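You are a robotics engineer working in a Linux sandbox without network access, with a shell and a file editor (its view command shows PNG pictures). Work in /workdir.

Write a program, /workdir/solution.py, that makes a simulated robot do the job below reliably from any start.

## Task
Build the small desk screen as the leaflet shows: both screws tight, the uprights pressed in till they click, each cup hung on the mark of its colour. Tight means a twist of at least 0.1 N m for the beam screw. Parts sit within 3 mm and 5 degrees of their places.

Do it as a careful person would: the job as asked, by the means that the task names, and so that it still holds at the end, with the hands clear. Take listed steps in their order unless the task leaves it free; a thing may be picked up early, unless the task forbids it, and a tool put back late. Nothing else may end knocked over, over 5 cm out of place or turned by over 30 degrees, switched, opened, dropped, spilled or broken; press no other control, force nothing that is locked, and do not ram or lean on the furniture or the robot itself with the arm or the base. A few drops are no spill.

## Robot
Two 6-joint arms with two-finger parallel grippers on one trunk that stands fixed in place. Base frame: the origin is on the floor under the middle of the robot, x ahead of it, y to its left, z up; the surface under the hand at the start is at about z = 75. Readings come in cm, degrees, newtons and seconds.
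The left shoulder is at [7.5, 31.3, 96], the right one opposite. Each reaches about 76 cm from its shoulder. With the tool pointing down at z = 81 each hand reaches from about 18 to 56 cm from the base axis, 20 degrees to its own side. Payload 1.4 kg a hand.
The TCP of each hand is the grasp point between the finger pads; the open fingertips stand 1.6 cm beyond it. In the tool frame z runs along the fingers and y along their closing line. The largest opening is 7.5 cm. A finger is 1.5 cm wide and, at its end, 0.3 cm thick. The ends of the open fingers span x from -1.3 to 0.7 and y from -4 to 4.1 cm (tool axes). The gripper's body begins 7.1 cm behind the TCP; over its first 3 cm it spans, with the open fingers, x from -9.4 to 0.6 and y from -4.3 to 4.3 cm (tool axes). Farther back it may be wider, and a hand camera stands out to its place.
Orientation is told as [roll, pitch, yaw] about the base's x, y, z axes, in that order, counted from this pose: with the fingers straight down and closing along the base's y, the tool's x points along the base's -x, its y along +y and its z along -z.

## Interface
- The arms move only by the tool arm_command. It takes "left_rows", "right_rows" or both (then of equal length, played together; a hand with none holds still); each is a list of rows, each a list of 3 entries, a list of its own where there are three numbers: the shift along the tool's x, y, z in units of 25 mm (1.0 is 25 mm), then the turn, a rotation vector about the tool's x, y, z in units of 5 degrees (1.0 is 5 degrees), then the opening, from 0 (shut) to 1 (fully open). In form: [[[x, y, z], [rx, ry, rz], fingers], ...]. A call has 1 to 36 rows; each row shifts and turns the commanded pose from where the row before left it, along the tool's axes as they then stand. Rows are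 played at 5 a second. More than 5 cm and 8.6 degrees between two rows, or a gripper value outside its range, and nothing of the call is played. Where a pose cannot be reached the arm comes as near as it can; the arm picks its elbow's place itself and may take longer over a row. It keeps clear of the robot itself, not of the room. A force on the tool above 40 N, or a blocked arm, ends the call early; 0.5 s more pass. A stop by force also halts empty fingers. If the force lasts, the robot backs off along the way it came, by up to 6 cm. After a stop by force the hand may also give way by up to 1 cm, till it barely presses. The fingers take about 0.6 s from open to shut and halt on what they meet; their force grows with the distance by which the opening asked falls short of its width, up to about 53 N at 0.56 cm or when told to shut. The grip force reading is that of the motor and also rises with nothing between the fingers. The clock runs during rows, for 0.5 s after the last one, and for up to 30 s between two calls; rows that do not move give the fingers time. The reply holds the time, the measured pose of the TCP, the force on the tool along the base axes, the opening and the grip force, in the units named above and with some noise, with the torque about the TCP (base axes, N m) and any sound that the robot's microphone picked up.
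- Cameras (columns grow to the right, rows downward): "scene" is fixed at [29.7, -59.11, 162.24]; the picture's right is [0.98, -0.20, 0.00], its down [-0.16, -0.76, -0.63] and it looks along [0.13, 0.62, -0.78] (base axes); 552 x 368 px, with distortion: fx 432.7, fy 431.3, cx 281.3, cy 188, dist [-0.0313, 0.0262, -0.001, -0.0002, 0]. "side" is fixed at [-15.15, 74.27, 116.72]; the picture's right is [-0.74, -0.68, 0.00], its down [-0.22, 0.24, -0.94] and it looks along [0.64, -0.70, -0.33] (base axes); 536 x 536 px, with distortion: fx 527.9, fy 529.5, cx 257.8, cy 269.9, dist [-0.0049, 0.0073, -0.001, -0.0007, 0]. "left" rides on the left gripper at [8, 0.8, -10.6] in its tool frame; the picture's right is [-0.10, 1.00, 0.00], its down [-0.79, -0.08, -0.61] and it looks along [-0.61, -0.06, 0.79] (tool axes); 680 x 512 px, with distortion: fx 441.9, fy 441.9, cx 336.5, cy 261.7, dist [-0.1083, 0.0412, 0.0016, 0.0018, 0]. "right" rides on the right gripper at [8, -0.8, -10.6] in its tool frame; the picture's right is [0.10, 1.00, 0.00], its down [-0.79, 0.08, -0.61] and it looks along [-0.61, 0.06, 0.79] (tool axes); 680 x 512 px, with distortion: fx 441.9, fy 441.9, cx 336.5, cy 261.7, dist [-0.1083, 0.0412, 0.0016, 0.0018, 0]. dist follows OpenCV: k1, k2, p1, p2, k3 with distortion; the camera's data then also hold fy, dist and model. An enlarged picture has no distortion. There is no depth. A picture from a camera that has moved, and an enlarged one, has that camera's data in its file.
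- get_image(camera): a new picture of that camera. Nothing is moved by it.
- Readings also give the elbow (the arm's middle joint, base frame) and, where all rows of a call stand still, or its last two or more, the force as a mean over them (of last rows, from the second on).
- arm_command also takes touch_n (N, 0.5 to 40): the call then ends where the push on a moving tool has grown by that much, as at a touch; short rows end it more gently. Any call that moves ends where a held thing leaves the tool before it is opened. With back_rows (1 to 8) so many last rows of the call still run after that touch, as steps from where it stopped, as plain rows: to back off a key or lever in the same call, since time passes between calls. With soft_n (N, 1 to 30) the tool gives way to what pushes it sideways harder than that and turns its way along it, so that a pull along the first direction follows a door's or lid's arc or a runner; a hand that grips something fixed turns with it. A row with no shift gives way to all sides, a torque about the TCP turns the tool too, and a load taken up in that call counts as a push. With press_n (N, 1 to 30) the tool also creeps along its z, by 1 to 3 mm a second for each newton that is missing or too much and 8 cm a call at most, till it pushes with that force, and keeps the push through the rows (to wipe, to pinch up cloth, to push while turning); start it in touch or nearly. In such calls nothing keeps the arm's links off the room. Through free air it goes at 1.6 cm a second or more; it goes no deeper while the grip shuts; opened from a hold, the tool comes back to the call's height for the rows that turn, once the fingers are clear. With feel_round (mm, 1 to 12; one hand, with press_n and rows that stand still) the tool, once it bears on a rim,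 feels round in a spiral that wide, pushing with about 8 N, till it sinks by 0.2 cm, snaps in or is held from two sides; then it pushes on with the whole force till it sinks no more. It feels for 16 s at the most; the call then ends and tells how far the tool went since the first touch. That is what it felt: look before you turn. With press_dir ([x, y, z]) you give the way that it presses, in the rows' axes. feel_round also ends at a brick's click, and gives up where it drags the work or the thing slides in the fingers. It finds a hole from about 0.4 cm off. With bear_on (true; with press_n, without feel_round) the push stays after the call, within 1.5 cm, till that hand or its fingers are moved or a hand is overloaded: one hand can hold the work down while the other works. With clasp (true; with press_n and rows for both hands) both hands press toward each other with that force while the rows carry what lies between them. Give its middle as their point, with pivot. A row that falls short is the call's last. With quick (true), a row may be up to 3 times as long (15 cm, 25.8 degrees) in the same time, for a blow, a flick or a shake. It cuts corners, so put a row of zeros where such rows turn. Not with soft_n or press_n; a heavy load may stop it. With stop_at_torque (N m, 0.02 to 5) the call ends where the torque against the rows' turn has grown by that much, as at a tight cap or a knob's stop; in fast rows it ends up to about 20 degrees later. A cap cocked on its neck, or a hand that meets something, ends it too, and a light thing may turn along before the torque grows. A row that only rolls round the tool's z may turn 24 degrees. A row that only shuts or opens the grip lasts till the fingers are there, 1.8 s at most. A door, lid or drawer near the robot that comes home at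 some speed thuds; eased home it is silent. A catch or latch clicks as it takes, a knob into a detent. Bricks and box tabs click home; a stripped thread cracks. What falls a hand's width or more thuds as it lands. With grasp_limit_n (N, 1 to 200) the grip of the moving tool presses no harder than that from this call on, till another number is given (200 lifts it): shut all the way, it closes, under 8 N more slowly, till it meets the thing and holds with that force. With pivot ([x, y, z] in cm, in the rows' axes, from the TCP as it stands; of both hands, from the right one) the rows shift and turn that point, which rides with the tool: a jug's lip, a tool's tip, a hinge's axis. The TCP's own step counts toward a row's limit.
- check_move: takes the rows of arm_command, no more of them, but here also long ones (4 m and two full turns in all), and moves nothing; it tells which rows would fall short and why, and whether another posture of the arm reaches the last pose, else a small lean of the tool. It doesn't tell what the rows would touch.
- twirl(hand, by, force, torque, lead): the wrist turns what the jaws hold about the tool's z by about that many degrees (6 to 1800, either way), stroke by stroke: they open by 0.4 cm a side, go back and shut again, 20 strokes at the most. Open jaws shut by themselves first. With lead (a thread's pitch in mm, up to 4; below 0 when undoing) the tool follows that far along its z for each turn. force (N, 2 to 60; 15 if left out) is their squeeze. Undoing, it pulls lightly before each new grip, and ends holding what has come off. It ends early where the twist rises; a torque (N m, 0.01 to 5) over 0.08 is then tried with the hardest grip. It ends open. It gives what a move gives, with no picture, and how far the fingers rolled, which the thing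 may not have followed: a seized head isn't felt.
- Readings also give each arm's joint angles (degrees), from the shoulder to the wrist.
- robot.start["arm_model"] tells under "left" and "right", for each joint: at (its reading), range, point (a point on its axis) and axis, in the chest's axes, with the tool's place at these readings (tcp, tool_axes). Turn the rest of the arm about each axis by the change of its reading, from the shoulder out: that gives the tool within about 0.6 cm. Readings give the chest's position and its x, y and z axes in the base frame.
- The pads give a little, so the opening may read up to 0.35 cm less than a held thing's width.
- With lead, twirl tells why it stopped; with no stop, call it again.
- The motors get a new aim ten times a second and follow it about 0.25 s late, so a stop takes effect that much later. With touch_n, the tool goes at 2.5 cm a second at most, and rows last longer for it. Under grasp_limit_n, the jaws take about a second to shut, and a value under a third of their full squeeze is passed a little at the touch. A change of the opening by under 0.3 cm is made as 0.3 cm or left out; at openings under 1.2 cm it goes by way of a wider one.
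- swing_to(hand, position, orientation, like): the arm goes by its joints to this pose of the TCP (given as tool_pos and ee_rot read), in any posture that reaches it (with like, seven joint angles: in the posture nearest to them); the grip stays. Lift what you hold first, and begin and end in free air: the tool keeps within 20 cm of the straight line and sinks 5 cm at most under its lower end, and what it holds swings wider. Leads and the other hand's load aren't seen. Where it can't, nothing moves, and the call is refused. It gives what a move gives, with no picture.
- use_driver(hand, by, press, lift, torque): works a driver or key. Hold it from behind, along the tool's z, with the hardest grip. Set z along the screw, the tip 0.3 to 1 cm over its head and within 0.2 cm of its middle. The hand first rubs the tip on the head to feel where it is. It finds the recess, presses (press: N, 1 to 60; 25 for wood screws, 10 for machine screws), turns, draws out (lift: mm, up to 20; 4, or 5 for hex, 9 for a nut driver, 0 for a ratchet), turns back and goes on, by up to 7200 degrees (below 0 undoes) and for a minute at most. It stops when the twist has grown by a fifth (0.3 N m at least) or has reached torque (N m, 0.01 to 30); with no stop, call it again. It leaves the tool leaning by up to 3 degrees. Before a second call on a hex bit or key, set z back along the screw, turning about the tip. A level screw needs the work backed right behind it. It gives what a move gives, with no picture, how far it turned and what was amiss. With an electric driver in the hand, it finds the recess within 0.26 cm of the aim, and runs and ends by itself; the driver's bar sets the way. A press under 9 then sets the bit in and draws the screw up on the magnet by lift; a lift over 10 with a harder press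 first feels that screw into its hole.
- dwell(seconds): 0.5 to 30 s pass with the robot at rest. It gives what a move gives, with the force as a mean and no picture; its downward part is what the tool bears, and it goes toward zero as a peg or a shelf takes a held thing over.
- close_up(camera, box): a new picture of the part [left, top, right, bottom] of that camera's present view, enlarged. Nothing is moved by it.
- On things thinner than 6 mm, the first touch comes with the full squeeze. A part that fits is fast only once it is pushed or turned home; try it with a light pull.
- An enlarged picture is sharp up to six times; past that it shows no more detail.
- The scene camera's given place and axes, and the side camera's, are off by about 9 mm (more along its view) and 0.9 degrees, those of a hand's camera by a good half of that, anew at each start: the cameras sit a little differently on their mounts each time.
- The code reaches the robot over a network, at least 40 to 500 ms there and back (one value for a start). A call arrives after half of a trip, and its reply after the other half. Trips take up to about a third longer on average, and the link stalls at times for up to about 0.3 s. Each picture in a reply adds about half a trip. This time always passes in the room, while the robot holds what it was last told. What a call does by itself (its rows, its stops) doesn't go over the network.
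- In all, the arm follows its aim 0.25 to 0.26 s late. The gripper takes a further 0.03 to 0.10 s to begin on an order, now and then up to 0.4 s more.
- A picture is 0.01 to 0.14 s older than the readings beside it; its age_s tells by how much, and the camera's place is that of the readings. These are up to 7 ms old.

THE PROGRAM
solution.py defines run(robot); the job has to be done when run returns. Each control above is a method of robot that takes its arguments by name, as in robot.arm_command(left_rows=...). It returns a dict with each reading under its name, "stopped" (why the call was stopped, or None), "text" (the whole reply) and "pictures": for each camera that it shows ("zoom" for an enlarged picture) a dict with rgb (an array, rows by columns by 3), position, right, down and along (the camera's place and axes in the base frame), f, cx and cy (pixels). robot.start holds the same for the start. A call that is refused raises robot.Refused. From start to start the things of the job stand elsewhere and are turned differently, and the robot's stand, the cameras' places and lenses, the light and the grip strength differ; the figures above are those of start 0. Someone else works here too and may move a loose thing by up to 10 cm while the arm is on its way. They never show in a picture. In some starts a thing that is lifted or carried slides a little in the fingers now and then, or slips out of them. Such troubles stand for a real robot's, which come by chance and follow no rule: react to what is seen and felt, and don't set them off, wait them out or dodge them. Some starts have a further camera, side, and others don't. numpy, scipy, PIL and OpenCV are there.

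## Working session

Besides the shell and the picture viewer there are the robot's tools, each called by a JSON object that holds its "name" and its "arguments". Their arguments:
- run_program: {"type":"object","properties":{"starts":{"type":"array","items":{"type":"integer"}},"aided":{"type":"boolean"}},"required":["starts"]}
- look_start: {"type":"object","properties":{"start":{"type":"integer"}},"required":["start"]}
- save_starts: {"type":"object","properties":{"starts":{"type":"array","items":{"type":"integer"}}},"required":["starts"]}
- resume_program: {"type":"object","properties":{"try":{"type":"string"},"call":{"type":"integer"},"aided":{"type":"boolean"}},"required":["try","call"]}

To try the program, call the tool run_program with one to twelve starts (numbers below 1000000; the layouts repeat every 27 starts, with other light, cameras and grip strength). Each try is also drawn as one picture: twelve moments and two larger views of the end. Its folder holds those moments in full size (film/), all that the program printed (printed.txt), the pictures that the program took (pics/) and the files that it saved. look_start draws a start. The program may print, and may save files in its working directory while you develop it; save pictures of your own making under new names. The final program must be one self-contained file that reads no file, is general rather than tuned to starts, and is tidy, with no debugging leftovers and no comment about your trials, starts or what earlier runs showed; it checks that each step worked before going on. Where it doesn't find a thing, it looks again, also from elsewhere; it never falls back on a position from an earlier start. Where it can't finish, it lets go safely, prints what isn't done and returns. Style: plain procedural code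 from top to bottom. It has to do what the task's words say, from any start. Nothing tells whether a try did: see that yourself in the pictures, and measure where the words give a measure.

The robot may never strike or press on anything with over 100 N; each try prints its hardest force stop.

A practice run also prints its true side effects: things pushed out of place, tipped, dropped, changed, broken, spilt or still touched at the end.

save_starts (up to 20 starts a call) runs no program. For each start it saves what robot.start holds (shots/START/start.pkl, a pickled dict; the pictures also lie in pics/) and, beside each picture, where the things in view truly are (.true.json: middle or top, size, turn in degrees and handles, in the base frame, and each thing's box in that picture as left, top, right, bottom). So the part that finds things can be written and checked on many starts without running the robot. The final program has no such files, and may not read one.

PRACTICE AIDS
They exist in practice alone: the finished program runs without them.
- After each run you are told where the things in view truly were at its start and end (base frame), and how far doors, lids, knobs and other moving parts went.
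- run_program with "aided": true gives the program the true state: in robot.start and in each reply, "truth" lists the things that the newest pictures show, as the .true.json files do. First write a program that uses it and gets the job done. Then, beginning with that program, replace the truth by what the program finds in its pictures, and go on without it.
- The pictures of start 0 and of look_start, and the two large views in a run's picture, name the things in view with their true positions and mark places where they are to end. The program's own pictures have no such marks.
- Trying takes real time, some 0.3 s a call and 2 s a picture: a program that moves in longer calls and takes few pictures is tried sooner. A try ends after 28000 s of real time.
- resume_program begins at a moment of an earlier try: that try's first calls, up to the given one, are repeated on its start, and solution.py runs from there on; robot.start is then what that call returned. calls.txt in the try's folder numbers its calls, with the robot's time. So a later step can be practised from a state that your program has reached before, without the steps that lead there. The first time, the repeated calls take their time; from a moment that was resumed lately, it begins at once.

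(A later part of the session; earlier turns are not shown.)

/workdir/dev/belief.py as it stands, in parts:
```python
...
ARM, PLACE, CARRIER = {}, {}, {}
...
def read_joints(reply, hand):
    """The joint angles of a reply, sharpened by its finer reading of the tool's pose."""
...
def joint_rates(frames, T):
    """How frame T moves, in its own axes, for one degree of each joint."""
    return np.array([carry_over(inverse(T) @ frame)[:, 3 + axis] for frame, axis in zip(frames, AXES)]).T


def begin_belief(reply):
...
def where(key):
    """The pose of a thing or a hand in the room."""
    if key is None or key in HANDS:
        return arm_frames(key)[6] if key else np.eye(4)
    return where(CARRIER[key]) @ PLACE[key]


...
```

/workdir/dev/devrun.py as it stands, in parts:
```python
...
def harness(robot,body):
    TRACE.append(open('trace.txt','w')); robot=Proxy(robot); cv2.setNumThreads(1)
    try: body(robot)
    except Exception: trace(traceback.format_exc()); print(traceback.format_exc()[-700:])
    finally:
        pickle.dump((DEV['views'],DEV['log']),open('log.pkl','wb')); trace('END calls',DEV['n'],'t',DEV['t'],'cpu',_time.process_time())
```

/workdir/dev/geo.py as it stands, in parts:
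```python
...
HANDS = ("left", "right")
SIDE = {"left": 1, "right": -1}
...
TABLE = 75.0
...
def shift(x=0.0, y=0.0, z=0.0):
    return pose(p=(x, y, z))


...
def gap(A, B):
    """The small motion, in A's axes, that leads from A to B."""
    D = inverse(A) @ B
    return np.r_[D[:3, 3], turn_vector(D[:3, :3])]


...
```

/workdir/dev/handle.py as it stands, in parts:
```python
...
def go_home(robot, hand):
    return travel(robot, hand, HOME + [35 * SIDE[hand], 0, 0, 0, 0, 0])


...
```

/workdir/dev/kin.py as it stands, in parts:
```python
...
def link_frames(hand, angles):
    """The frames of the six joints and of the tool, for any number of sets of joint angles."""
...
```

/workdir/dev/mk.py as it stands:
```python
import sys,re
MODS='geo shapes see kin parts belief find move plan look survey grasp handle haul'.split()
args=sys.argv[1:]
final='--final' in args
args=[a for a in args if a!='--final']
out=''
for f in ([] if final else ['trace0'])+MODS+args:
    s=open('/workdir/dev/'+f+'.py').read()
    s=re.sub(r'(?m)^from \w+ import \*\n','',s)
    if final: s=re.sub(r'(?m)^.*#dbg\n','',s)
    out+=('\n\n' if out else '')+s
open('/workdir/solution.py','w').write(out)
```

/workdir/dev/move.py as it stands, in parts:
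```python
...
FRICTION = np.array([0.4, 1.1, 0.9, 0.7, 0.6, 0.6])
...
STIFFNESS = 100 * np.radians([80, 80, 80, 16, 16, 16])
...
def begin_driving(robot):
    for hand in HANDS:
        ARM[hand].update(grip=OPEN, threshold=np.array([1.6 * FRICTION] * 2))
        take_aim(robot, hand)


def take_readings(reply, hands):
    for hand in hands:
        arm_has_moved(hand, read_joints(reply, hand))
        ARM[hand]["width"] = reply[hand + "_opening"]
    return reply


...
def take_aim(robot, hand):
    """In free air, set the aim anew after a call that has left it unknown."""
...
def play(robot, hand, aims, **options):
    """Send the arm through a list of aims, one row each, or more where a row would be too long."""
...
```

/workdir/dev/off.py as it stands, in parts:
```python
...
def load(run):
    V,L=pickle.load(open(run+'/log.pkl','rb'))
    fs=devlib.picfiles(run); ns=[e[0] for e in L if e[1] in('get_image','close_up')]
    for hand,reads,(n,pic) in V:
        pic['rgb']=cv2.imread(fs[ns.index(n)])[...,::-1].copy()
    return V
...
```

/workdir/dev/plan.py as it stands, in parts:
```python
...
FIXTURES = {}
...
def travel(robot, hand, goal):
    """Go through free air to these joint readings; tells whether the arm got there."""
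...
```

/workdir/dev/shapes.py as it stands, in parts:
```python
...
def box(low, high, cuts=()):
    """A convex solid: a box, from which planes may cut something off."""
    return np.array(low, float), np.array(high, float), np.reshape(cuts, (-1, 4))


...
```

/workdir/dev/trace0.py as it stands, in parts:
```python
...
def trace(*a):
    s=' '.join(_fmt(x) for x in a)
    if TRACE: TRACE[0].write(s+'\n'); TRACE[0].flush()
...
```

```bash
cd /workdir/dev; cat > t6.py <<'E'
from devrun import *
import sys
np.set_printoptions(precision=2,suppress=True,linewidth=190)
V,L=pickle.load(open(sys.argv[1]+'/log.pkl','rb'))
last=None
for (n,name,k,r,_),(_,_,_,_,aims) in zip(L,L[1:]):
    if name!='arm_command' or not int(sys.argv[2])<=n<=int(sys.argv[3]): continue
    h=sys.argv[4]
    q=read_joints(r,h); fr=link_frames(h,q)
    J=joint_rates(fr,shift(*fr[6][:3,3]))
    tau=(np.array(r[h+'_ft_force'])@J[:3]*np.degrees(1)+100*np.array(r[h+'_ft_torque'])@J[3:])
    print(n,q.round(0),'lead',aims[h]-q,'from force',-tau/STIFFNESS, 'moved',(q-last) if last is not None and abs(q-last).max()<3 else '')
    last=q
E
python3 t6.py ../runs/016_start0 27 99 right
```

```text
27 [ 10.  23. 100.  56.  18.  18.] lead [ 0.29  1.19 -0.88 -0.93 -0.91  1.64] from force [-0.24 -0.28 -1.1  -4.16 -0.54  0.39] moved 
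28 [29. 41. 88. 52.  4. 64.] lead [ 0.06  0.1  -0.08  0.16 -0.4   0.04] from force [ 0.06 -0.31 -0.5  -1.43 -0.04  0.27] moved 
30 [29. 44. 90. 48.  4. 65.] lead [ 0.02  0.11 -0.08 -0.37 -0.4  -0.12] from force [-0.1  -0.27 -0.18 -0.1  -0.58  0.15] moved 
32 [28. 45. 90. 46.  4. 65.] lead [ 0.23  0.03  0.28 -0.31 -0.22 -0.12] from force [-0.08 -0.1  -0.28 -1.14 -0.28  0.19] moved [-0.51  1.27  0.19 -1.87  0.01 -0.  ]
33 [29. 46. 91. 46.  4. 65.] lead [-0.89 -0.92 -0.22  0.37  0.23 -0.03] from force [-0.62  0.77  0.58  0.81 -0.84 -0.13] moved [ 1.06  0.97  0.19 -0.44 -0.09  0.03]
34 [28. 45. 90. 46.  3. 65.] lead [ 0.64  0.52 -0.1  -0.26  0.2   0.06] from force [ 0.23  0.04 -0.28 -1.48  0.53  0.14] moved [-0.84 -0.86 -0.12  0.44 -0.42 -0.2 ]
35 [29. 46. 91. 46.  4. 65.] lead [-0.08 -0.3  -0.75  0.25 -0.2   0.1 ] from force [-0.   -0.36 -0.34 -0.64 -0.22  0.1 ] moved [ 0.08  0.32  0.7  -0.35  0.4  -0.11]
36 [29. 45. 91. 45.  4. 66.] lead [-0.04  0.08 -0.22  0.19 -0.04 -0.5 ] from force [-0.28  0.15  0.04 -0.14 -0.48 -0.06] moved [ 0.04 -0.33 -0.04 -0.31  0.04  0.62]
37 [29. 45. 91. 45.  4. 65.] lead [-0.02  0.07 -0.23  0.28 -0.03 -0.46] from force [-0.17  0.08  0.14  0.24 -0.15 -0.18] moved [-0.02  0.    0.01 -0.1  -0.01 -0.03]
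38 [29. 45. 91. 47.  4. 66.] lead [-0.03 -1.43 -0.66  0.65 -0.09 -0.04] from force [ 0.04 -0.54  0.21  2.36 -0.03 -0.51] moved [ 0.03 -0.43 -0.29  1.85  0.09  0.05]
39 [29. 44. 89. 51.  4. 65.] lead [-0.02 -1.61 -0.32  0.45 -0.11  0.04] from force [ 0.02 -0.98 -0.61 -0.14 -0.26 -0.04] moved 
41 [ -2.  35. 103.  46.   4.  91.] lead [ 0.04 -1.33 -0.33 -0.1  -0.41  0.04] from force [ 0.2  -0.54  0.05  1.59  0.36 -0.29] moved 
43 [ -2.  38. 105.  41.   4.  91.] lead [-0.09  0.34  0.01 -1.64  0.26  0.04] from force [ 0.07  0.24 -0.28 -1.48  0.44  0.33] moved 
44 [ -2.  38. 105.  41.   4.  91.] lead [-0.11 -0.14 -0.19 -0.02  0.04  0.01] from force [ 0.05 -0.18 -0.18 -0.21  0.13  0.1 ] moved [ 0.11 -0.01  0.04  0.02 -0.04 -0.01]
45 [ -2.  38. 105.  41.   4.  91.] lead [-0.08 -0.11 -0.18 -0.07  0.04 -0.  ] from force [ 0.25 -0.12  0.06  0.53  0.57 -0.03] moved [-0.02 -0.03 -0.01  0.06 -0.    0.01]
46 [ -2.  33. 102.  49.   4.  90.] lead [-0.04 -0.38 -0.03  0.07 -0.02  0.06] from force [-0.38 -0.24  0.05  0.9  -1.07 -0.06] moved 
48 [ 44.  47.  88.  66. -13.  39.] lead [ 0.1   0.11  0.12  0.02 -0.38 -0.22] from force [-0.06  0.16  0.3   0.77 -0.14 -0.21] moved 
50 [ 43.  49.  90.  61. -13.  40.] lead [ 0.12 -0.26  0.28 -0.43 -0.46 -0.12] from force [-0.   -0.09 -0.18 -0.52 -0.2   0.22] moved 
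52 [ 43.  50.  92.  59. -13.  40.] lead [ 0.2   0.31 -0.38 -0.21 -0.4  -0.42] from force [ 0.27 -0.14 -0.57 -2.15  0.24  0.2 ] moved [-0.51  0.4   1.49 -2.23 -0.01  0.72]
53 [ 43.  50.  92.  59. -13.  40.] lead [ 0.11 -0.43 -0.66  0.38  0.01  0.  ] from force [-0.14 -0.14 -0.24 -0.57 -0.63  0.24] moved [-0.11  0.46  0.53 -0.61  0.   -0.  ]
54 [ 43.  50.  91.  58. -13.  40.] lead [-0.02 -0.08  0.6  -0.05 -0.04  0.01] from force [-0.22  0.19  0.4   1.33 -0.24 -0.01] moved [ 0.2  -0.21 -0.9  -0.09  0.06 -0.11]
55 [ 43.  50.  92.  59. -13.  40.] lead [ 0.22 -0.37 -0.16 -0.25 -0.14  0.02] from force [-0.17 -0.3  -0.57 -1.72 -0.85  0.3 ] moved [-0.22  0.34  0.11  0.38  0.19 -0.1 ]
56 [ 43.  50.  92.  59. -13.  40.] lead [ 0.19 -0.36 -0.14 -0.23 -0.04 -0.01] from force [ 0.22 -0.22 -0.24 -0.55  0.57 -0.  ] moved [ 0.03 -0.01 -0.02 -0.02 -0.1   0.03]
57 [ 43.  49.  91.  60. -13.  40.] lead [-0.04 -0.93 -0.01  0.98  0.01  0.01] from force [-0.06 -0.31  0.14  1.71 -0.26 -0.16] moved [ 0.03 -1.2  -0.44  1.3  -0.01 -0.  ]
58 [ 43.  47.  90.  63. -13.  40.] lead [ 0.1  -0.97  0.17  0.83 -0.07 -0.05] from force [-0.09 -0.14  0.29  1.88 -0.11 -0.13] moved 
60 [ 23.  17. 142.  32. -18.  67.] lead [ 0.19 -0.16 -0.45  0.47 -1.11 -0.1 ] from force [ 0.04 -0.14 -0.11  0.07 -0.47  0.02] moved 
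62 [ 23.  24. 143.  25. -19.  67.] lead [ 0.15  0.5  -0.18 -1.28 -0.33  0.01] from force [-0.12  0.53 -0.28 -2.16  0.    0.33] moved 
63 [ 23.  24. 143.  25. -19.  67.] lead [-0.05 -0.11 -0.12 -0.29  0.02 -0.02] from force [ 0.13 -0.14 -0.61 -1.59  0.16  0.18] moved [ 0.05 -0.04 -0.03  0.29 -0.02  0.02]
64 [ 23.  24. 143.  25. -19.  67.] lead [ 0.06 -0.09 -0.11 -0.29 -0.01 -0.03] from force [ 0.07 -0.16 -0.14 -0.16 -0.01  0.04] moved [-0.11 -0.01 -0.01 -0.01  0.03  0.01]
65 [ 25.  16. 140.  37. -19.  65.] lead [ 0.19 -0.09  0.23  0.23  0.09 -0.17] from force [ 0.12  0.14  0.14  0.08  1.   -0.25] moved 
67 [ 16.  53.  49.  70.   2. -12.] lead [ 0.16  0.06  0.34 -0.1  -0.21 -0.08] from force [ 0.11 -0.43 -0.61 -2.35  0.19 -0.19] moved 
69 [ 16.  55.  54.  62.   2. -12.] lead [ 0.07 -0.    0.55 -0.37 -0.25  0.02] from force [ 0.05 -0.17 -0.6  -3.07  0.01 -0.16] moved 
71 [ 16.  56.  56.  59.   2. -12.] lead [ 0.03  0.27 -0.54  0.41 -0.21  0.05] from force [ 0.17 -0.64 -1.28 -5.34  0.27 -0.29] moved 
72 [ 16.  57.  56.  59.   2. -11.] lead [ 0.08 -1.04  0.63 -0.15  0.01 -0.14] from force [-0.13 -0.81 -1.14 -4.14 -0.12 -0.12] moved [-0.1   1.07 -0.72  0.1  -0.23  0.24]
73 [ 16.  57.  55.  60.   1. -11.] lead [ 0.01 -0.32  0.8  -0.5   0.05  0.  ] from force [ 0.27 -0.19 -0.2  -0.57  0.4  -0.02] moved [-0.01  0.01 -0.97  0.72 -0.09  0.01]
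74 [ 16.  57.  55.  60.   1. -11.] lead [-0.03 -0.17  0.01 -0.16 -0.    0.02] from force [ 0.17 -0.32 -0.65 -2.83  0.23 -0.06] moved [ 0.03  0.08 -0.05  0.36  0.   -0.02]
75 [ 16.  57.  55.  60.   1. -11.] lead [ 0.04 -0.1  -0.   -0.24 -0.01 -0.02] from force [ 0.01 -0.35 -0.82 -3.75  0.01 -0.11] moved [-0.04  0.   -0.07  0.32  0.01  0.02]
76 [ 16.  58.  55.  60.   2. -12.] lead [ 0.03 -0.29 -0.07  0.02 -0.1   0.19] from force [-0.43 -0.87 -1.06 -3.52 -0.86  0.14] moved [-0.03  0.21 -0.   -0.08  0.22 -0.3 ]
77 [ 16.  58.  55.  60.   2. -12.] lead [ 0.03 -0.28 -0.07  0.03 -0.09  0.19] from force [ 0.13 -0.34 -0.48 -1.77  0.16 -0.16] moved [-0.01 -0.01 -0.   -0.02 -0.01  0.01]
78 [ 16.  58.  52.  63.   2. -12.] lead [-0.05 -0.83  0.33 -0.1  -0.01  0.02] from force [-0.02 -0.25 -0.21 -0.47  0.    0.06] moved 
79 [ 16.  58.  47.  68.   2. -12.] lead [-0.02 -0.88  0.2   0.31  0.02  0.01] from force [-0.13 -0.91 -1.24 -4.78  0.03 -0.06] moved 
81 [-17.  65.  33.  74.   6.  14.] lead [-0.01 -0.25  1.   -0.07  0.49  0.38] from force [-0.25 -0.32 -0.45 -2.08 -0.24  0.12] moved 
83 [-17.  64.  41.  67.   6.  15.] lead [ 0.02 -0.44  1.33 -1.12 -0.    0.05] from force [-0.1   0.35 -0.05 -1.54 -0.29  0.06] moved 
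84 [-17.  64.  41.  67.   6.  15.] lead [ 0.04  0.   -0.41  0.13 -0.   -0.02] from force [ 0.03  0.67  0.82  3.2  -0.16 -0.09] moved [-0.04 -0.15  0.26 -0.13  0.    0.02]
85 [-17.  65.  41.  68.   6.  15.] lead [ 0.07 -0.37  0.33 -0.3  -0.   -0.03] from force [ 0.16 -1.31 -1.72 -7.07  0.36  0.27] moved [-0.04  0.38 -0.74  0.43  0.    0.01]
86 [-17.  63.  32.  79.   6.  15.] lead [-0.03 -1.4   0.27 -0.13  0.05 -0.08] from force [ 0.09 -0.77 -0.78 -2.81  0.16  0.08] moved 
88 [23. 54. 65. 22.  7.  3.] lead [ 0.1  -0.11  0.5  -0.71  0.13  0.15] from force [-0.14 -0.14 -0.53 -2.15 -0.18  0.08] moved 
90 [24. 62. 59. 20.  7.  3.] lead [ 0.08  0.01 -0.05 -0.15  0.    0.2 ] from force [-0.08  0.02 -0.44 -2.17 -0.19  0.1 ] moved 
92 [24. 66. 54. 21.  7.  3.] lead [ 0.   -0.18  0.67 -0.08 -0.1   0.03] from force [ 0.35 -0.44 -0.58 -2.01  0.46  0.04] moved 
93 [24. 67. 54. 21.  7.  2.] lead [ 0.06 -1.04  0.71 -0.23 -0.25  0.31] from force [-0.34 -0.82 -1.39 -5.22 -0.78  0.29] moved [-0.05  1.06 -0.72  0.41  0.42 -0.34]
94 [24. 67. 54. 21.  7.  3.] lead [ 0.04 -0.33  0.07 -0.1  -0.08 -0.11] from force [ 0.12 -0.62 -1.24 -4.92  0.02  0.04] moved [-0.04  0.   -0.16  0.33  0.09  0.23]
95 [24. 67. 53. 22.  7.  3.] lead [-0.   -0.26  0.04 -0.04  0.18  0.03] from force [ 0.39 -0.24 -0.45 -1.81  0.47  0.04] moved [ 0.   -0.04 -0.14  0.26 -0.31 -0.  ]
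96 [24. 67. 53. 22.  7.  3.] lead [ 0.03 -0.34  0.08 -0.21  0.1   0.01] from force [-0.08 -1.14 -1.59 -5.65 -0.12  0.2 ] moved [-0.03  0.08 -0.18  0.42  0.01  0.01]
97 [24. 67. 53. 22.  7.  3.] lead [ 0.06 -0.35  0.39 -0.2   0.43 -0.05] from force [-0.06 -0.67 -1.1  -4.04  0.17  0.24] moved [-0.04  0.01 -0.31 -0.01 -0.32  0.07]
98 [26. 62. 65. 13. -1. -5.] lead [ 2.61 -1.85  3.19  6.64  2.64 -2.38] from force [ 2.38  1.56  2.71  9.34  2.57 -1.18] moved 
```

```bash
cd /workdir/dev; cat > x2.py <<'E'
def body(robot):
    begin_belief(robot.start); begin_driving(robot)
    FIXTURES["unseen"] = (np.eye(4), [box((24, -55, TABLE), (80, 60, 93))])
    go_home(robot,'left'); go_home(robot,'right')
    rng=np.random.default_rng(0); out=[]
    for hand in HANDS:
      for q in ([-20,15,100,60,0,0],[-30,35,65,70,10,40],[0,52,40,50,0,-50],[-30,5,125,45,-20,80]):
        q=np.array(q,float)*[SIDE[hand],1,1,1,1,1]
        if not travel(robot,hand,q): continue
        for rep in range(6):
          for vi,(n,hi,lo,ph) in enumerate([(12,2.2,1.0,[1,1,1,1,1,1]),(12,2.2,1.0,[1,1,-1,1,1,1]),(24,2.2,1.0,[1,1,1,1,1,1]),(24,2.2,1.0,[1,1,-1,1,1,1]),(24,3.0,1.0,[1,1,1,1,1,1]),(24,1.7,0.8,[1,1,1,1,1,1])]):
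            aim=q+rng.uniform(-0.3,0.3,6); s=rng.choice([-1,1]); b=ARM[hand]['read'].copy()
            aims=[aim+s*(-1)**k*a*FRICTION*np.array(ph) for k,a in enumerate(np.linspace(hi,lo,n))]+[aim]
            play(robot,hand,aims)
            out.append((hand,q,vi,s,aim,b,ARM[hand]['read'].copy()))
      go_home(robot,hand)
    pickle.dump(out,open('probe.pkl','wb'))
def run(robot): harness(robot,body)
E
python3 mk.py devrun x2
```

```text
(no output)
```

{"name": "run_program", "arguments": {"starts": [1], "aided": true}}

```text
start 1: the program ran to its end; ended at 2146 s after 412 calls; force stops 0; side effects: none; picture: runs/018_start1/film.png
truly, at the start (base frame, cm): screen foot middle [61.5, 7.0, 77.4], turned -90.0 degrees; round spacer middle [72.4, 26.9, 76.5], turned -145.0 degrees; round spacer middle [61.0, 28.6, 76.5], turned -175.0 degrees; short beam middle [40.6, -14.1, 76.2], turned -87.0 degrees; felt slat middle [33.6, 26.3, 77.8], turned -98.0 degrees; felt slat middle [37.4, 25.8, 77.8], turned -98.0 degrees; felt slat middle [29.8, 26.8, 77.8], turned -98.0 degrees; top rail middle [30.8, -11.2, 75.7], turned -103.0 degrees; pen cup middle [49.2, -10.2, 79.4], turned -74.0 degrees; clip cup middle [49.7, -20.4, 77.7], turned -70.0 degrees; note cup middle [53.5, -29.9, 78.4], turned -74.0 degrees; beam screw middle [48.8, 26.0, 77.2], turned 179.0 degrees; grooved upright middle [51.9, 35.5, 84.5], turned -91.0 degrees; beam screw middle [48.8, 22.0, 77.2], turned 179.0 degrees; grooved upright middle [51.8, 29.5, 84.5], turned -91.0 degrees; slat rest middle [33.6, 26.3, 76.0], turned -98.0 degrees
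truly, at the end (base frame, cm): screen foot middle [61.5, 7.0, 77.4], turned -90.0 degrees; round spacer middle [72.4, 26.9, 76.5], turned -145.0 degrees; round spacer middle [61.0, 28.6, 76.5], turned -175.0 degrees; short beam middle [40.6, -14.1, 76.2], turned -87.0 degrees; felt slat middle [33.6, 26.3, 77.8], turned -98.0 degrees; felt slat middle [37.4, 25.8, 77.8], turned -98.0 degrees; felt slat middle [29.8, 26.8, 77.8], turned -98.0 degrees; top rail middle [30.8, -11.2, 75.7], turned -103.0 degrees; pen cup middle [49.2, -10.2, 79.4], turned -74.0 degrees; clip cup middle [49.7, -20.4, 77.7], turned -70.0 degrees; note cup middle [53.5, -29.9, 78.4], turned -74.0 degrees; beam screw middle [48.8, 26.0, 77.2], turned 179.0 degrees; grooved upright middle [51.9, 35.5, 84.5], turned -91.0 degrees; beam screw middle [48.8, 22.0, 77.2], turned 179.0 degrees; grooved upright middle [51.8, 29.5, 84.5], turned -91.0 degrees; slat rest middle [33.6, 26.3, 76.0], turned -98.0 degrees
```

```bash
cd /workdir/dev; cat > t7.py <<'E'
import pickle,glob,numpy as np,sys
np.set_printoptions(precision=2,suppress=True,linewidth=190,sign=' ',floatmode='fixed')
O=pickle.load(open(glob.glob(f'/workdir/runs/{sys.argv[1]}*')[0]+'/probe.pkl','rb'))
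keys=[]
for o in O:
    k=(o[0],tuple(o[1]))
    if k not in keys: keys.append(k)
sd={}
for k in keys:
    print(k[0],np.array(k[1]),'bias',np.mean([o[6]-o[4] for o in O if (o[0],tuple(o[1]))==k],0))
    for v in sorted({o[2] for o in O}):
        e=np.array([o[6]-o[4] for o in O if (o[0],tuple(o[1]))==k and o[2]==v]); sd.setdefault(v,[]).append(e.std(0,ddof=1))
        if len(sys.argv)>2: print('   ',v,e.mean(0),e.std(0,ddof=1))
for v in sd: print(v,np.sqrt(np.mean(np.square(sd[v]),0)))
E
python3 t7.py 018
```

```text
left [-20.00  15.00 100.00  60.00   0.00   0.00] bias [ 0.01  0.22 -0.04  0.22 -0.09 -0.04]
left [-30.00  35.00  65.00  70.00  10.00  40.00] bias [ 0.07  0.11  0.02  0.11 -0.17 -0.15]
left [  0.00  52.00  40.00  50.00   0.00 -50.00] bias [-0.02  0.14  0.24  0.09  0.03  0.10]
left [-30.00   5.00 125.00  45.00 -20.00  80.00] bias [-0.13 -0.25  0.42  0.05  0.09  0.18]
right [  20.00   15.00  100.00   60.00    0.00    0.00] bias [ 0.10  0.15  0.18 -0.00 -0.14 -0.13]
right [ 30.00  35.00  65.00  70.00  10.00  40.00] bias [ 0.21  0.66 -0.93  0.59 -0.15 -0.33]
right [ -0.00  52.00  40.00  50.00   0.00 -50.00] bias [ 0.27  0.54 -1.28  1.11 -0.16 -0.31]
right [ 30.00   5.00 125.00  45.00 -20.00  80.00] bias [ 0.47 -0.10 -0.67  1.20  0.34 -0.57]
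0 [ 0.09  0.18  0.67  0.37  0.07  0.11]
1 [ 0.16  0.26  0.48  0.27  0.16  0.18]
2 [ 0.09  0.27  0.59  0.35  0.09  0.12]
3 [ 0.12  0.25  0.43  0.24  0.14  0.12]
4 [ 0.09  0.29  0.61  0.30  0.10  0.10]
5 [ 0.10  0.23  0.42  0.20  0.10  0.13]
```

```bash
cd /workdir/dev; cat > t8.py <<'E'
from kin import *
import pickle,glob,numpy as np,sys
np.set_printoptions(precision=2,suppress=True,linewidth=190,sign=' ',floatmode='fixed')
O=pickle.load(open(glob.glob(f'/workdir/runs/{sys.argv[1]}*')[0]+'/probe.pkl','rb'))
for i,o in enumerate(O):
    if int(sys.argv[2])<=i<int(sys.argv[3]):
        hand,q,vi,s,aim,b,r=o
        print(i,vi,f'{s:2d}',r-aim,gap(link_frames(hand,aim)[6],link_frames(hand,r)[6]))
E
python3 t8.py 018 174 222; grep REPLY ../runs/018*/trace.txt | cut -c1-200 | head
```

```text
174 0 -1 [ 0.02  0.01  0.21 -0.01 -0.09 -0.08] [ 0.11 -0.01  0.08  0.09  0.22  0.06]
175 1 -1 [-0.04  0.04  0.28  0.21 -0.41 -0.10] [ 0.25 -0.13  0.10  0.41  0.53  0.14]
176 2 -1 [-0.04  0.26  0.25  0.30 -0.02  0.06] [ 0.29 -0.03  0.19  0.02  0.82 -0.02]
177 3 -1 [ 0.25  0.31  0.26  0.03 -0.01  0.09] [ 0.19  0.13  0.24 -0.01  0.61 -0.35]
178 4  1 [ 0.27  0.06  0.05  0.10 -0.22 -0.27] [ 0.08  0.10  0.04  0.20  0.21 -0.00]
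179 5  1 [ 0.11  0.21  0.01  0.20 -0.16 -0.28] [ 0.11  0.03  0.09  0.15  0.42  0.17]
180 0 -1 [ 0.06  0.44  0.39 -0.01 -0.07 -0.21] [ 0.23  0.13  0.45 -0.48  0.67  0.30]
181 1  1 [ 0.19  0.75  0.23  0.07  0.10 -0.17] [ 0.15  0.22  0.62 -0.78  0.74  0.17]
182 2 -1 [ 0.08  0.08  0.11 -0.23 -0.09 -0.28] [-0.03  0.01  0.12  0.07  0.03  0.20]
183 3  1 [ 0.07  0.26  0.14 -0.04 -0.19 -0.04] [ 0.09  0.03  0.24 -0.10  0.40  0.03]
184 4 -1 [ 0.17  0.37 -0.39  0.22 -0.28 -0.34] [-0.04  0.03  0.11  0.04  0.33  0.22]
185 5  1 [ 0.20  0.18 -0.70  0.23 -0.09 -0.24] [-0.25 -0.00 -0.13  0.21 -0.16 -0.00]
186 0  1 [ 0.22  0.50 -1.39  0.69 -0.07 -0.10] [-0.33 -0.03 -0.18  0.12 -0.10 -0.14]
187 1 -1 [ 0.20  0.61 -0.70  0.47 -0.04 -0.27] [-0.11  0.08  0.16 -0.26  0.31  0.14]
188 2 -1 [ 0.15  0.57 -1.39  0.70 -0.06 -0.39] [-0.29 -0.05 -0.15  0.09 -0.06  0.22]
189 3 -1 [ 0.04  0.36 -0.27  0.37 -0.13 -0.39] [ 0.09  0.06  0.13 -0.21  0.44  0.44]
190 4 -1 [ 0.26  0.49  0.00  0.26 -0.29 -0.49] [ 0.11  0.20  0.35 -0.32  0.76  0.36]
191 5 -1 [ 0.30  0.46 -0.25  0.41 -0.14 -0.47] [ 0.00  0.23  0.24 -0.36  0.56  0.28]
192 0  1 [ 0.15  0.39 -0.34  0.11 -0.26 -0.29] [-0.05 -0.00  0.15  0.06  0.29  0.17]
193 1 -1 [ 0.26 -0.09 -0.60  0.40 -0.28 -0.53] [-0.20  0.09 -0.29  0.34 -0.03  0.23]
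194 2 -1 [ 0.24  0.57 -1.51  0.56 -0.40 -0.34] [-0.36 -0.15 -0.19  0.49 -0.03  0.04]
195 3  1 [ 0.08  0.72 -0.79  0.51 -0.17 -0.07] [-0.03 -0.04  0.18 -0.17  0.45  0.07]
196 4  1 [ 0.35  0.65 -1.04  0.85 -0.05 -0.32] [-0.18  0.19  0.06 -0.34  0.39  0.06]
197 5  1 [ 0.26  0.86 -1.17  0.68 -0.14 -0.29] [-0.19  0.04  0.15 -0.18  0.37  0.09]
198 0  1 [ 0.29  0.63 -1.38  0.74 -0.20 -0.44] [-0.30  0.01 -0.10  0.10  0.12  0.16]
199 1  1 [ 0.50  0.91 -1.25  0.84 -0.49 -0.72] [-0.21  0.16  0.16 -0.07  0.70  0.32]
200 2  1 [ 0.31  0.76 -1.14  1.03 -0.20 -0.44] [-0.10  0.17  0.07 -0.32  0.62  0.24]
201 3 -1 [ 0.39  0.88 -0.92  0.58 -0.43 -0.58] [-0.12  0.10  0.27 -0.11  0.69  0.30]
202 4 -1 [ 0.12  0.77 -0.83  0.36 -0.22 -0.44] [-0.09 -0.05  0.22 -0.05  0.37  0.38]
203 5 -1 [ 0.39  0.95 -1.26  0.90 -0.18 -0.45] [-0.19  0.15  0.18 -0.32  0.57  0.17]
204 0 -1 [ 0.19  0.90 -1.89  1.25 -0.24 -0.41] [-0.24 -0.04 -0.14 -0.01  0.35  0.27]
205 1  1 [ 0.10  0.69 -1.55  0.91 -0.15 -0.32] [-0.22 -0.09 -0.15  0.06  0.14  0.24]
206 2  1 [ 0.19  0.60 -1.21  0.94 -0.12 -0.28] [-0.14  0.06 -0.07 -0.16  0.33  0.15]
207 3 -1 [ 0.16  0.53 -1.45  0.85 -0.11 -0.29] [-0.27 -0.03 -0.21  0.09  0.02  0.12]
208 4  1 [ 0.26  1.23 -1.20  0.83  0.01 -0.08] [-0.11  0.09  0.39 -0.62  0.64 -0.02]
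209 5  1 [ 0.19  1.21 -1.68  0.93 -0.09 -0.17] [-0.22 -0.06  0.18 -0.27  0.41  0.07]
210 0 -1 [ 0.02  1.06 -1.63  1.14 -0.13 -0.27] [-0.07 -0.09  0.06 -0.26  0.52  0.35]
211 1  1 [ 0.33  1.02 -1.36  0.73 -0.16  0.05] [-0.25  0.02  0.20 -0.21  0.40 -0.30]
212 2 -1 [ 0.21  0.78 -0.87  0.41 -0.13 -0.58] [-0.15  0.03  0.22 -0.16  0.32  0.43]
213 3  1 [ 0.14  0.53 -1.37  0.83 -0.04 -0.43] [-0.25 -0.01 -0.18  0.00  0.01  0.28]
214 4  1 [ 0.19  1.05 -1.66  1.03  0.11 -0.22] [-0.25  0.02  0.09 -0.40  0.26  0.11]
215 5  1 [ 0.23  0.96 -1.02  0.55 -0.02 -0.49] [-0.16  0.06  0.28 -0.34  0.39  0.35]
216 0 -1 [ 0.35  0.43 -2.70  1.34 -0.20 -0.33] [-0.28  0.83 -0.67 -0.72 -0.58  0.06]
217 1  1 [ 0.21  0.76 -1.47  1.30 -0.41 -0.32] [ 0.15 -0.00  0.05  0.63  0.16  0.15]
218 2  1 [ 0.18  0.63 -1.30  1.08 -0.18 -0.48] [ 0.14  0.09  0.00  0.36  0.20  0.34]
219 3  1 [ 0.42  0.45 -1.01  0.91 -0.42 -0.19] [ 0.29  0.17 -0.02  0.38  0.10 -0.15]
220 4  1 [ 0.34  1.00 -1.34  0.79 -0.12 -0.39] [ 0.34  0.13  0.30  0.29  0.36  0.12]
221 5  1 [ 0.35  0.52 -0.84  0.70 -0.13 -0.33] [ 0.33  0.14  0.09  0.24  0.32  0.05]
```

```bash
cd /workdir/dev; cat > x2.py <<'E'
def body(robot):
    begin_belief(robot.start); begin_driving(robot)
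    FIXTURES["unseen"] = (np.eye(4), [box((24, -55, TABLE), (80, 60, 93))])
    go_home(robot,'left'); go_home(robot,'right')
    rng=np.random.default_rng(0); out=[]; hand='right'
    q=np.array([20,15,100,60,0,0.]); travel(robot,hand,q)
    def rec(tag):
        r=take_readings(robot.dwell(seconds=10),[hand]); qq=ARM[hand]['read']; fr=link_frames(hand,qq); J=joint_rates(fr,shift(*fr[6][:3,3]))
        tau=(np.array(r[hand+'_ft_force'])@J[:3]*np.degrees(1)+100*np.array(r[hand+'_ft_torque'])@J[3:])
        trace('REC',tag,'lead',ARM[hand]['aim']-qq,'force-lead',-tau/STIFFNESS,'diff',-tau/STIFFNESS-ARM[hand]['aim']+qq,'read',qq-q)
    rec('start')
    for k in range(4): play(robot,hand,[q]*3); rec('zero')
    for j in (1,2,3):
        for k in range(6): play(robot,hand,[q+np.eye(6)[j]*0.08*(k+1)]*2); rec(f'small{j}')
        play(robot,hand,[q]*3); rec('back')
    for k in range(6):
        play(robot,hand,[q+(-1)**i*a*FRICTION for i,a in enumerate(np.linspace(2.2,1,24))]+[q]); rec('dither')
    for k in range(6):
        play(robot,hand,[q+(-1)**i*a*FRICTION for i,a in enumerate(np.linspace(0.5,0.3,24))]+[q]); rec('subdither')
    take_aim(robot,hand); rec('aim')
    for k in range(6):
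        play(robot,hand,[q+(-1)**k*2*FRICTION,q]); rec('pulse')
def run(robot): harness(robot,body)
E
python3 mk.py devrun x2
```

```text
(no output)
```

{"name": "run_program", "arguments": {"starts": [1], "aided": true}}

```text
start 1: the program ran to its end; ended at 618 s after 100 calls; force stops 0; side effects: none; picture: runs/019_start1/film.png
truly, at the start (base frame, cm): screen foot middle [61.5, 7.0, 77.4], turned -90.0 degrees; round spacer middle [72.4, 26.9, 76.5], turned -145.0 degrees; round spacer middle [61.0, 28.6, 76.5], turned -175.0 degrees; short beam middle [40.6, -14.1, 76.2], turned -87.0 degrees; felt slat middle [33.6, 26.3, 77.8], turned -98.0 degrees; felt slat middle [37.4, 25.8, 77.8], turned -98.0 degrees; felt slat middle [29.8, 26.8, 77.8], turned -98.0 degrees; top rail middle [30.8, -11.2, 75.7], turned -103.0 degrees; pen cup middle [49.2, -10.2, 79.4], turned -74.0 degrees; clip cup middle [49.7, -20.4, 77.7], turned -70.0 degrees; note cup middle [53.5, -29.9, 78.4], turned -74.0 degrees; beam screw middle [48.8, 26.0, 77.2], turned 179.0 degrees; grooved upright middle [51.9, 35.5, 84.5], turned -91.0 degrees; beam screw middle [48.8, 22.0, 77.2], turned 179.0 degrees; grooved upright middle [51.8, 29.5, 84.5], turned -91.0 degrees; slat rest middle [33.6, 26.3, 76.0], turned -98.0 degrees
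truly, at the end (base frame, cm): screen foot middle [61.5, 7.0, 77.4], turned -90.0 degrees; round spacer middle [72.4, 26.9, 76.5], turned -145.0 degrees; round spacer middle [61.0, 28.6, 76.5], turned -175.0 degrees; short beam middle [40.6, -14.1, 76.2], turned -87.0 degrees; felt slat middle [33.6, 26.3, 77.8], turned -98.0 degrees; felt slat middle [37.4, 25.8, 77.8], turned -98.0 degrees; felt slat middle [29.8, 26.8, 77.8], turned -98.0 degrees; top rail middle [30.8, -11.2, 75.7], turned -103.0 degrees; pen cup middle [49.2, -10.2, 79.4], turned -74.0 degrees; clip cup middle [49.7, -20.4, 77.7], turned -70.0 degrees; note cup middle [53.5, -29.9, 78.4], turned -74.0 degrees; beam screw middle [48.8, 26.0, 77.2], turned 179.0 degrees; grooved upright middle [51.9, 35.5, 84.5], turned -91.0 degrees; beam screw middle [48.8, 22.0, 77.2], turned 179.0 degrees; grooved upright middle [51.8, 29.5, 84.5], turned -91.0 degrees; slat rest middle [33.6, 26.3, 76.0], turned -98.0 degrees
```

```bash
cd /workdir; grep "REC\|REPLY" runs/019*/trace.txt | cut -c1-220 | sed 's/force-lead \[[^]]*\]//'
```

```text
REC start lead [0.18 0.05 -0.24 0.20 -0.21 -0.09]  diff [-0.08 0.07 0.33 -0.37 0.47 -0.10] read [-0.18 -0.20 0.09 -0.20 0.21 0.09]
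REC zero lead [0.06 0.15 -0.09 0.20 -0.11 -0.02]  diff [0.05 -0.31 -0.12 -0.44 0.36 -0.13] read [-0.06 -0.15 0.09 -0.20 0.11 0.02]
REC zero lead [0.03 0.12 -0.08 0.19 -0.09 -0.01]  diff [-0.14 0.11 -0.07 -1.80 -0.36 -0.01] read [-0.03 -0.12 0.08 -0.19 0.09 0.01]
REC zero lead [0.02 0.07 -0.05 0.18 -0.09 -0.01]  diff [-0.08 0.01 -0.13 -1.27 -0.15 0.02] read [-0.02 -0.07 0.05 -0.18 0.09 0.01]
REC zero lead [0.10 0.10 -0.09 0.20 -0.10 -0.00]  diff [-0.06 -0.13 0.39 1.17 0.06 0.06] read [-0.10 -0.10 0.09 -0.20 0.10 0.00]
REC small1 lead [0.06 0.14 -0.13 0.19 -0.11 -0.02]  diff [-0.02 -0.01 0.09 -1.07 0.10 0.00] read [-0.06 -0.06 0.13 -0.19 0.11 0.02]
REC small1 lead [0.06 0.17 -0.19 0.23 -0.11 -0.02]  diff [-0.10 -0.06 0.38 0.10 -0.14 0.10] read [-0.06 -0.01 0.19 -0.23 0.11 0.02]
REC small1 lead [0.11 0.21 -0.15 0.21 -0.16 -0.00]  diff [0.01 -0.36 -0.17 -1.06 0.56 -0.05] read [-0.11 0.03 0.15 -0.21 0.16 0.00]
REC small1 lead [0.12 0.21 -0.10 0.21 -0.19 -0.01]  diff [-0.06 -0.22 -0.23 -1.71 0.40 -0.04] read [-0.12 0.11 0.10 -0.21 0.19 0.01]
REC small1 lead [0.11 0.29 -0.11 0.21 -0.20 -0.01]  diff [0.03 -0.27 0.02 -0.64 0.52 -0.13] read [-0.11 0.11 0.11 -0.21 0.20 0.01]
REC small1 lead [0.12 0.36 -0.12 0.21 -0.19 -0.01]  diff [-0.19 -0.41 0.09 -0.20 -0.08 0.07] read [-0.12 0.12 0.12 -0.21 0.19 0.01]
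REC back lead [0.09 -0.11 -0.12 0.20 -0.10 0.00]  diff [-0.06 -0.06 0.02 -0.02 0.15 -0.06] read [-0.09 0.11 0.12 -0.20 0.10 -0.00]
REC small2 lead [0.06 -0.07 -0.09 0.22 -0.11 -0.02]  diff [-0.13 0.06 0.21 0.41 -0.19 0.16] read [-0.06 0.07 0.17 -0.22 0.11 0.02]
REC small2 lead [0.06 -0.09 -0.03 0.19 -0.11 -0.02]  diff [-0.11 0.15 0.25 0.56 -0.03 0.02] read [-0.06 0.09 0.19 -0.19 0.11 0.02]
REC small2 lead [0.02 -0.02 -0.06 0.22 -0.12 -0.00]  diff [-0.11 0.15 0.47 1.17 -0.02 0.02] read [-0.02 0.02 0.30 -0.22 0.12 0.00]
REC small2 lead [0.11 -0.01 -0.06 0.21 -0.09 -0.01]  diff [-0.23 0.10 0.43 1.09 -0.30 0.05] read [-0.11 0.01 0.38 -0.21 0.09 0.01]
REC small2 lead [0.06 -0.01 -0.01 0.20 -0.11 -0.02]  diff [-0.04 -0.02 0.15 0.62 0.17 0.09] read [-0.06 0.01 0.41 -0.20 0.11 0.02]
REC small2 lead [0.10 -0.01 0.02 0.22 -0.10 -0.00]  diff [-0.24 -0.08 0.13 0.83 -0.42 -0.01] read [-0.10 0.01 0.46 -0.22 0.10 0.00]
REC back lead [0.11 -0.00 -0.37 0.21 -0.09 -0.01]  diff [-0.12 -0.22 -0.10 -1.48 0.06 -0.10] read [-0.11 0.00 0.37 -0.21 0.09 0.01]
REC small3 lead [0.10 0.01 -0.28 0.28 -0.10 0.00]  diff [-0.01 -0.05 0.05 -1.08 0.34 -0.14] read [-0.10 -0.01 0.28 -0.20 0.10 -0.00]
REC small3 lead [0.10 -0.02 -0.12 0.27 -0.10 0.00]  diff [-0.03 -0.21 -0.43 -1.72 0.27 -0.05] read [-0.10 0.02 0.12 -0.11 0.10 -0.00]
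REC small3 lead [0.07 0.01 -0.09 0.34 -0.10 -0.03]  diff [-0.02 -0.02 0.06 -0.48 0.23 0.03] read [-0.07 -0.01 0.09 -0.10 0.10 0.03]
REC small3 lead [0.06 0.00 -0.10 0.42 -0.11 -0.02]  diff [0.19 -0.01 0.06 -0.60 0.74 -0.03] read [-0.06 -0.00 0.10 -0.10 0.11 0.02]
REC small3 lead [0.01 0.04 -0.18 0.51 -0.09 -0.01]  diff [-0.04 0.16 0.40 -0.17 0.08 -0.02] read [-0.01 -0.04 0.18 -0.11 0.09 0.01]
REC small3 lead [-0.03 0.04 -0.25 0.58 -0.11 0.01]  diff [-0.10 0.11 0.58 0.40 -0.19 0.11] read [0.03 -0.04 0.25 -0.10 0.11 -0.01]
REC back lead [0.03 0.01 -0.20 0.13 -0.12 -0.01]  diff [0.07 -0.17 -0.27 -1.69 0.36 -0.02] read [-0.03 -0.01 0.20 -0.13 0.12 0.01]
REC dither lead [0.08 0.11 0.12 -0.07 0.10 -0.03]  diff [-0.13 -0.02 0.10 0.66 -0.19 0.10] read [-0.08 -0.11 -0.12 0.07 -0.10 0.03]
REC dither lead [0.00 0.13 0.22 0.08 0.10 0.10]  diff [-0.23 -0.36 -0.55 -0.82 -0.72 0.10] read [-0.00 -0.13 -0.22 -0.08 -0.10 -0.10]
REC dither lead [0.03 -0.11 0.11 0.41 0.22 0.08]  diff [-0.04 0.15 0.06 0.23 -0.21 -0.04] read [-0.03 0.11 -0.11 -0.41 -0.22 -0.08]
REC dither lead [0.09 -0.17 0.03 0.32 0.10 0.20]  diff [-0.02 0.19 0.12 0.21 0.04 -0.33] read [-0.09 0.17 -0.03 -0.32 -0.10 -0.20]
REC dither lead [-0.24 -0.18 0.60 0.08 0.29 0.22]  diff [0.37 0.06 -0.76 -0.35 0.10 -0.39] read [0.24 0.18 -0.60 -0.08 -0.29 -0.22]
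REC dither lead [-0.08 0.63 -0.22 0.37 0.01 0.23]  diff [0.01 -0.86 -0.33 -1.90 -0.21 -0.14] read [0.08 -0.63 0.22 -0.37 -0.01 -0.23]
REC subdither lead [-0.12 0.60 -0.20 0.37 0.00 0.31]  diff [-0.05 -0.83 -0.07 -0.77 -0.49 -0.26] read [0.12 -0.60 0.20 -0.37 -0.00 -0.31]
REC subdither lead [0.00 0.52 -0.07 0.23 0.01 0.30]  diff [-0.08 -0.65 -0.42 -1.99 -0.22 -0.17] read [-0.00 -0.52 0.07 -0.23 -0.01 -0.30]
REC subdither lead [-0.03 0.49 -0.09 0.21 0.01 0.27]  diff [-0.20 -0.45 -0.00 -0.72 -0.60 -0.27] read [0.03 -0.49 0.09 -0.21 -0.01 -0.27]
REC subdither lead [0.00 0.42 -0.02 0.17 0.00 0.24]  diff [-0.15 -0.58 -0.37 -1.32 -0.49 -0.05] read [-0.00 -0.42 0.02 -0.17 -0.00 -0.24]
REC subdither lead [-0.04 0.44 -0.08 0.17 -0.01 0.22]  diff [-0.01 -0.33 0.15 -0.06 -0.17 -0.14] read [0.04 -0.44 0.08 -0.17 0.01 -0.22]
REC subdither lead [-0.05 0.42 -0.07 0.13 -0.01 0.22]  diff [-0.12 -0.21 0.34 0.31 -0.34 -0.23] read [0.05 -0.42 0.07 -0.13 0.01 -0.22]
REC aim lead [0.03 -0.17 -0.05 -0.02 0.01 -0.01]  diff [-0.07 0.04 -0.22 -0.56 -0.11 0.12] read [0.02 -0.39 -0.02 -0.11 0.00 -0.21]
REC pulse lead [-0.02 0.28 -0.60 -0.12 -0.03 0.17]  diff [-0.08 -0.42 0.45 0.04 -0.15 -0.11] read [0.02 -0.28 0.60 0.12 0.03 -0.17]
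REC pulse lead [0.01 0.30 0.09 -0.00 0.11 0.09]  diff [-0.07 -0.54 -0.32 -0.11 -0.25 -0.02] read [-0.01 -0.30 -0.09 0.00 -0.11 -0.09]
REC pulse lead [0.04 0.01 -0.58 -0.21 -0.02 -0.11]  diff [-0.15 0.08 0.92 1.40 -0.37 0.16] read [-0.04 -0.01 0.58 0.21 0.02 0.11]
REC pulse lead [-0.11 0.41 -0.51 0.29 -0.00 0.00]  diff [-0.14 -0.42 0.40 -0.66 -0.69 -0.02] read [0.11 -0.41 0.51 -0.29 0.00 -0.00]
REC pulse lead [0.01 -0.00 -0.40 -0.10 -0.09 -0.01]  diff [-0.02 -0.01 0.15 -1.01 0.07 0.01] read [-0.01 0.00 0.40 0.10 0.09 0.01]
REC pulse lead [0.08 -0.01 0.31 0.01 0.10 -0.03]  diff [-0.23 -0.01 -0.35 -0.07 -0.46 -0.10] read [-0.08 0.01 -0.31 -0.01 -0.10 0.03]
```

```bash
cd /workdir/dev; cat > x2.py <<'E'
def body(robot):
    begin_belief(robot.start); begin_driving(robot)
    FIXTURES["unseen"] = (np.eye(4), [box((24, -55, TABLE), (80, 60, 93))])
    go_home(robot,'left'); go_home(robot,'right')
    rng=np.random.default_rng(int(abs(robot.start['left_tool_pos'][0])*100)); out=[]
    for hand,pi,q in (('right',0,[20,15,100,60,0,0]),('left',1,[-30,35,65,70,10,40]),('left',2,[-30,5,125,45,-20,80])):
        q=np.array(q,float); travel(robot,hand,q)
        for rep in range(100):
            if rep%10==0: take_aim(robot,hand)
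            b=ARM[hand]['read'].copy(); rest=b.copy(); top=1+rep%2
            s=np.where(rng.random(6)<np.clip(0.5+(q-b)/4,0.1,0.9),1,-1)
            amp=s*FRICTION*(rng.uniform(1.0,3.0,6) if top==1 else rng.uniform(0.7,2.0,6))
            A=np.array([1,1,0,1,1,1.])
            play(robot,hand,[rest]+[rest+amp*A]*top+[rest]*2+[rest+amp*(1-A)]*top+[rest])
            out.append((pi,top,amp,ARM[hand]['read']-b))
    pickle.dump(out,open('probe.pkl','wb'))
def run(robot): harness(robot,body)
E
python3 mk.py devrun x2; python3 -c "import matplotlib; print('ok')"
```

```text
Traceback (most recent call last):
  File "<string>", line 1, in <module>
    import matplotlib; print('ok')
    ^^^^^^^^^^^^^^^^^
ModuleNotFoundError: No module named 'matplotlib'
```

{"name": "run_program", "arguments": {"starts": [1,2], "aided": true}}

```text
start 1: the program ran to its end; ended at 668 s after 337 calls; force stops 0; side effects: none; picture: runs/020_start1/film.png
truly, at the start (base frame, cm): screen foot middle [61.5, 7.0, 77.4], turned -90.0 degrees; round spacer middle [72.4, 26.9, 76.5], turned -145.0 degrees; round spacer middle [61.0, 28.6, 76.5], turned -175.0 degrees; short beam middle [40.6, -14.1, 76.2], turned -87.0 degrees; felt slat middle [33.6, 26.3, 77.8], turned -98.0 degrees; felt slat middle [37.4, 25.8, 77.8], turned -98.0 degrees; felt slat middle [29.8, 26.8, 77.8], turned -98.0 degrees; top rail middle [30.8, -11.2, 75.7], turned -103.0 degrees; pen cup middle [49.2, -10.2, 79.4], turned -74.0 degrees; clip cup middle [49.7, -20.4, 77.7], turned -70.0 degrees; note cup middle [53.5, -29.9, 78.4], turned -74.0 degrees; beam screw middle [48.8, 26.0, 77.2], turned 179.0 degrees; grooved upright middle [51.9, 35.5, 84.5], turned -91.0 degrees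; beam screw middle [48.8, 22.0, 77.2], turned 179.0 degrees; grooved upright middle [51.8, 29.5, 84.5], turned -91.0 degrees; slat rest middle [33.6, 26.3, 76.0], turned -98.0 degrees
truly, at the end (base frame, cm): screen foot middle [61.5, 7.0, 77.4], turned -90.0 degrees; round spacer middle [72.4, 26.9, 76.5], turned -145.0 degrees; round spacer middle [61.0, 28.6, 76.5], turned -175.0 degrees; short beam middle [40.6, -14.1, 76.2], turned -87.0 degrees; felt slat middle [33.6, 26.3, 77.8], turned -98.0 degrees; felt slat middle [37.4, 25.8, 77.8], turned -98.0 degrees; felt slat middle [29.8, 26.8, 77.8], turned -98.0 degrees; top rail middle [30.8, -11.2, 75.7], turned -103.0 degrees; pen cup middle [49.2, -10.2, 79.4], turned -74.0 degrees; clip cup middle [49.7, -20.4, 77.7], turned -70.0 degrees; note cup middle [53.5, -29.9, 78.4], turned -74.0 degrees; beam screw middle [48.8, 26.0, 77.2], turned 179.0 degrees; grooved upright middle [51.9, 35.5, 84.5], turned -91.0 degrees; beam screw middle [48.8, 22.0, 77.2], turned 179.0 degrees; grooved upright middle [51.8, 29.5, 84.5], turned -91.0 degrees; slat rest middle [33.6, 26.3, 76.0], turned -98.0 degrees

start 2: the program ran to its end; ended at 714 s after 337 calls; force stops 0; side effects: none; picture: runs/020_start2/film.png
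truly, at the start (base frame, cm): screen foot middle [61.5, 7.0, 77.4], turned -90.0 degrees; round spacer middle [72.6, 29.4, 76.5], turned -151.0 degrees; round spacer middle [59.9, 32.9, 76.5], turned 162.0 degrees; short beam middle [40.9, -20.2, 76.2], turned -86.0 degrees; felt slat middle [34.2, 32.0, 77.8], turned -83.0 degrees; felt slat middle [38.0, 32.5, 77.8], turned -83.0 degrees; felt slat middle [30.4, 31.6, 77.8], turned -83.0 degrees; top rail middle [32.9, -6.9, 75.7], turned -94.0 degrees; pen cup middle [50.9, -9.2, 79.4], turned -81.0 degrees; clip cup middle [51.2, -18.2, 77.7], turned -94.0 degrees; note cup middle [51.1, -32.6, 78.4], turned -89.0 degrees; beam screw middle [49.5, 30.5, 77.2], turned 180.0 degrees; grooved upright middle [52.5, 40.0, 84.5], turned -90.0 degrees; beam screw middle [49.5, 26.5, 77.2], turned 180.0 degrees; grooved upright middle [52.5, 34.0, 84.5], turned -90.0 degrees; slat rest middle [34.2, 32.0, 76.0], turned -83.0 degrees
truly, at the end (base frame, cm): screen foot middle [61.5, 7.0, 77.4], turned -90.0 degrees; round spacer middle [72.6, 29.4, 76.5], turned -151.0 degrees; round spacer middle [59.9, 32.9, 76.5], turned 162.0 degrees; short beam middle [40.9, -20.2, 76.2], turned -86.0 degrees; felt slat middle [34.2, 32.0, 77.8], turned -83.0 degrees; felt slat middle [38.0, 32.5, 77.8], turned -83.0 degrees; felt slat middle [30.4, 31.6, 77.8], turned -83.0 degrees; top rail middle [32.9, -6.9, 75.7], turned -94.0 degrees; pen cup middle [50.9, -9.2, 79.4], turned -81.0 degrees; clip cup middle [51.2, -18.2, 77.7], turned -94.0 degrees; note cup middle [51.1, -32.6, 78.4], turned -89.0 degrees; beam screw middle [49.5, 30.5, 77.2], turned 180.0 degrees; grooved upright middle [52.5, 40.0, 84.5], turned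 -90.0 degrees; beam screw middle [49.5, 26.5, 77.2], turned 180.0 degrees; grooved upright middle [52.5, 34.0, 84.5], turned -90.0 degrees; slat rest middle [34.2, 32.0, 76.0], turned -83.0 degrees
```

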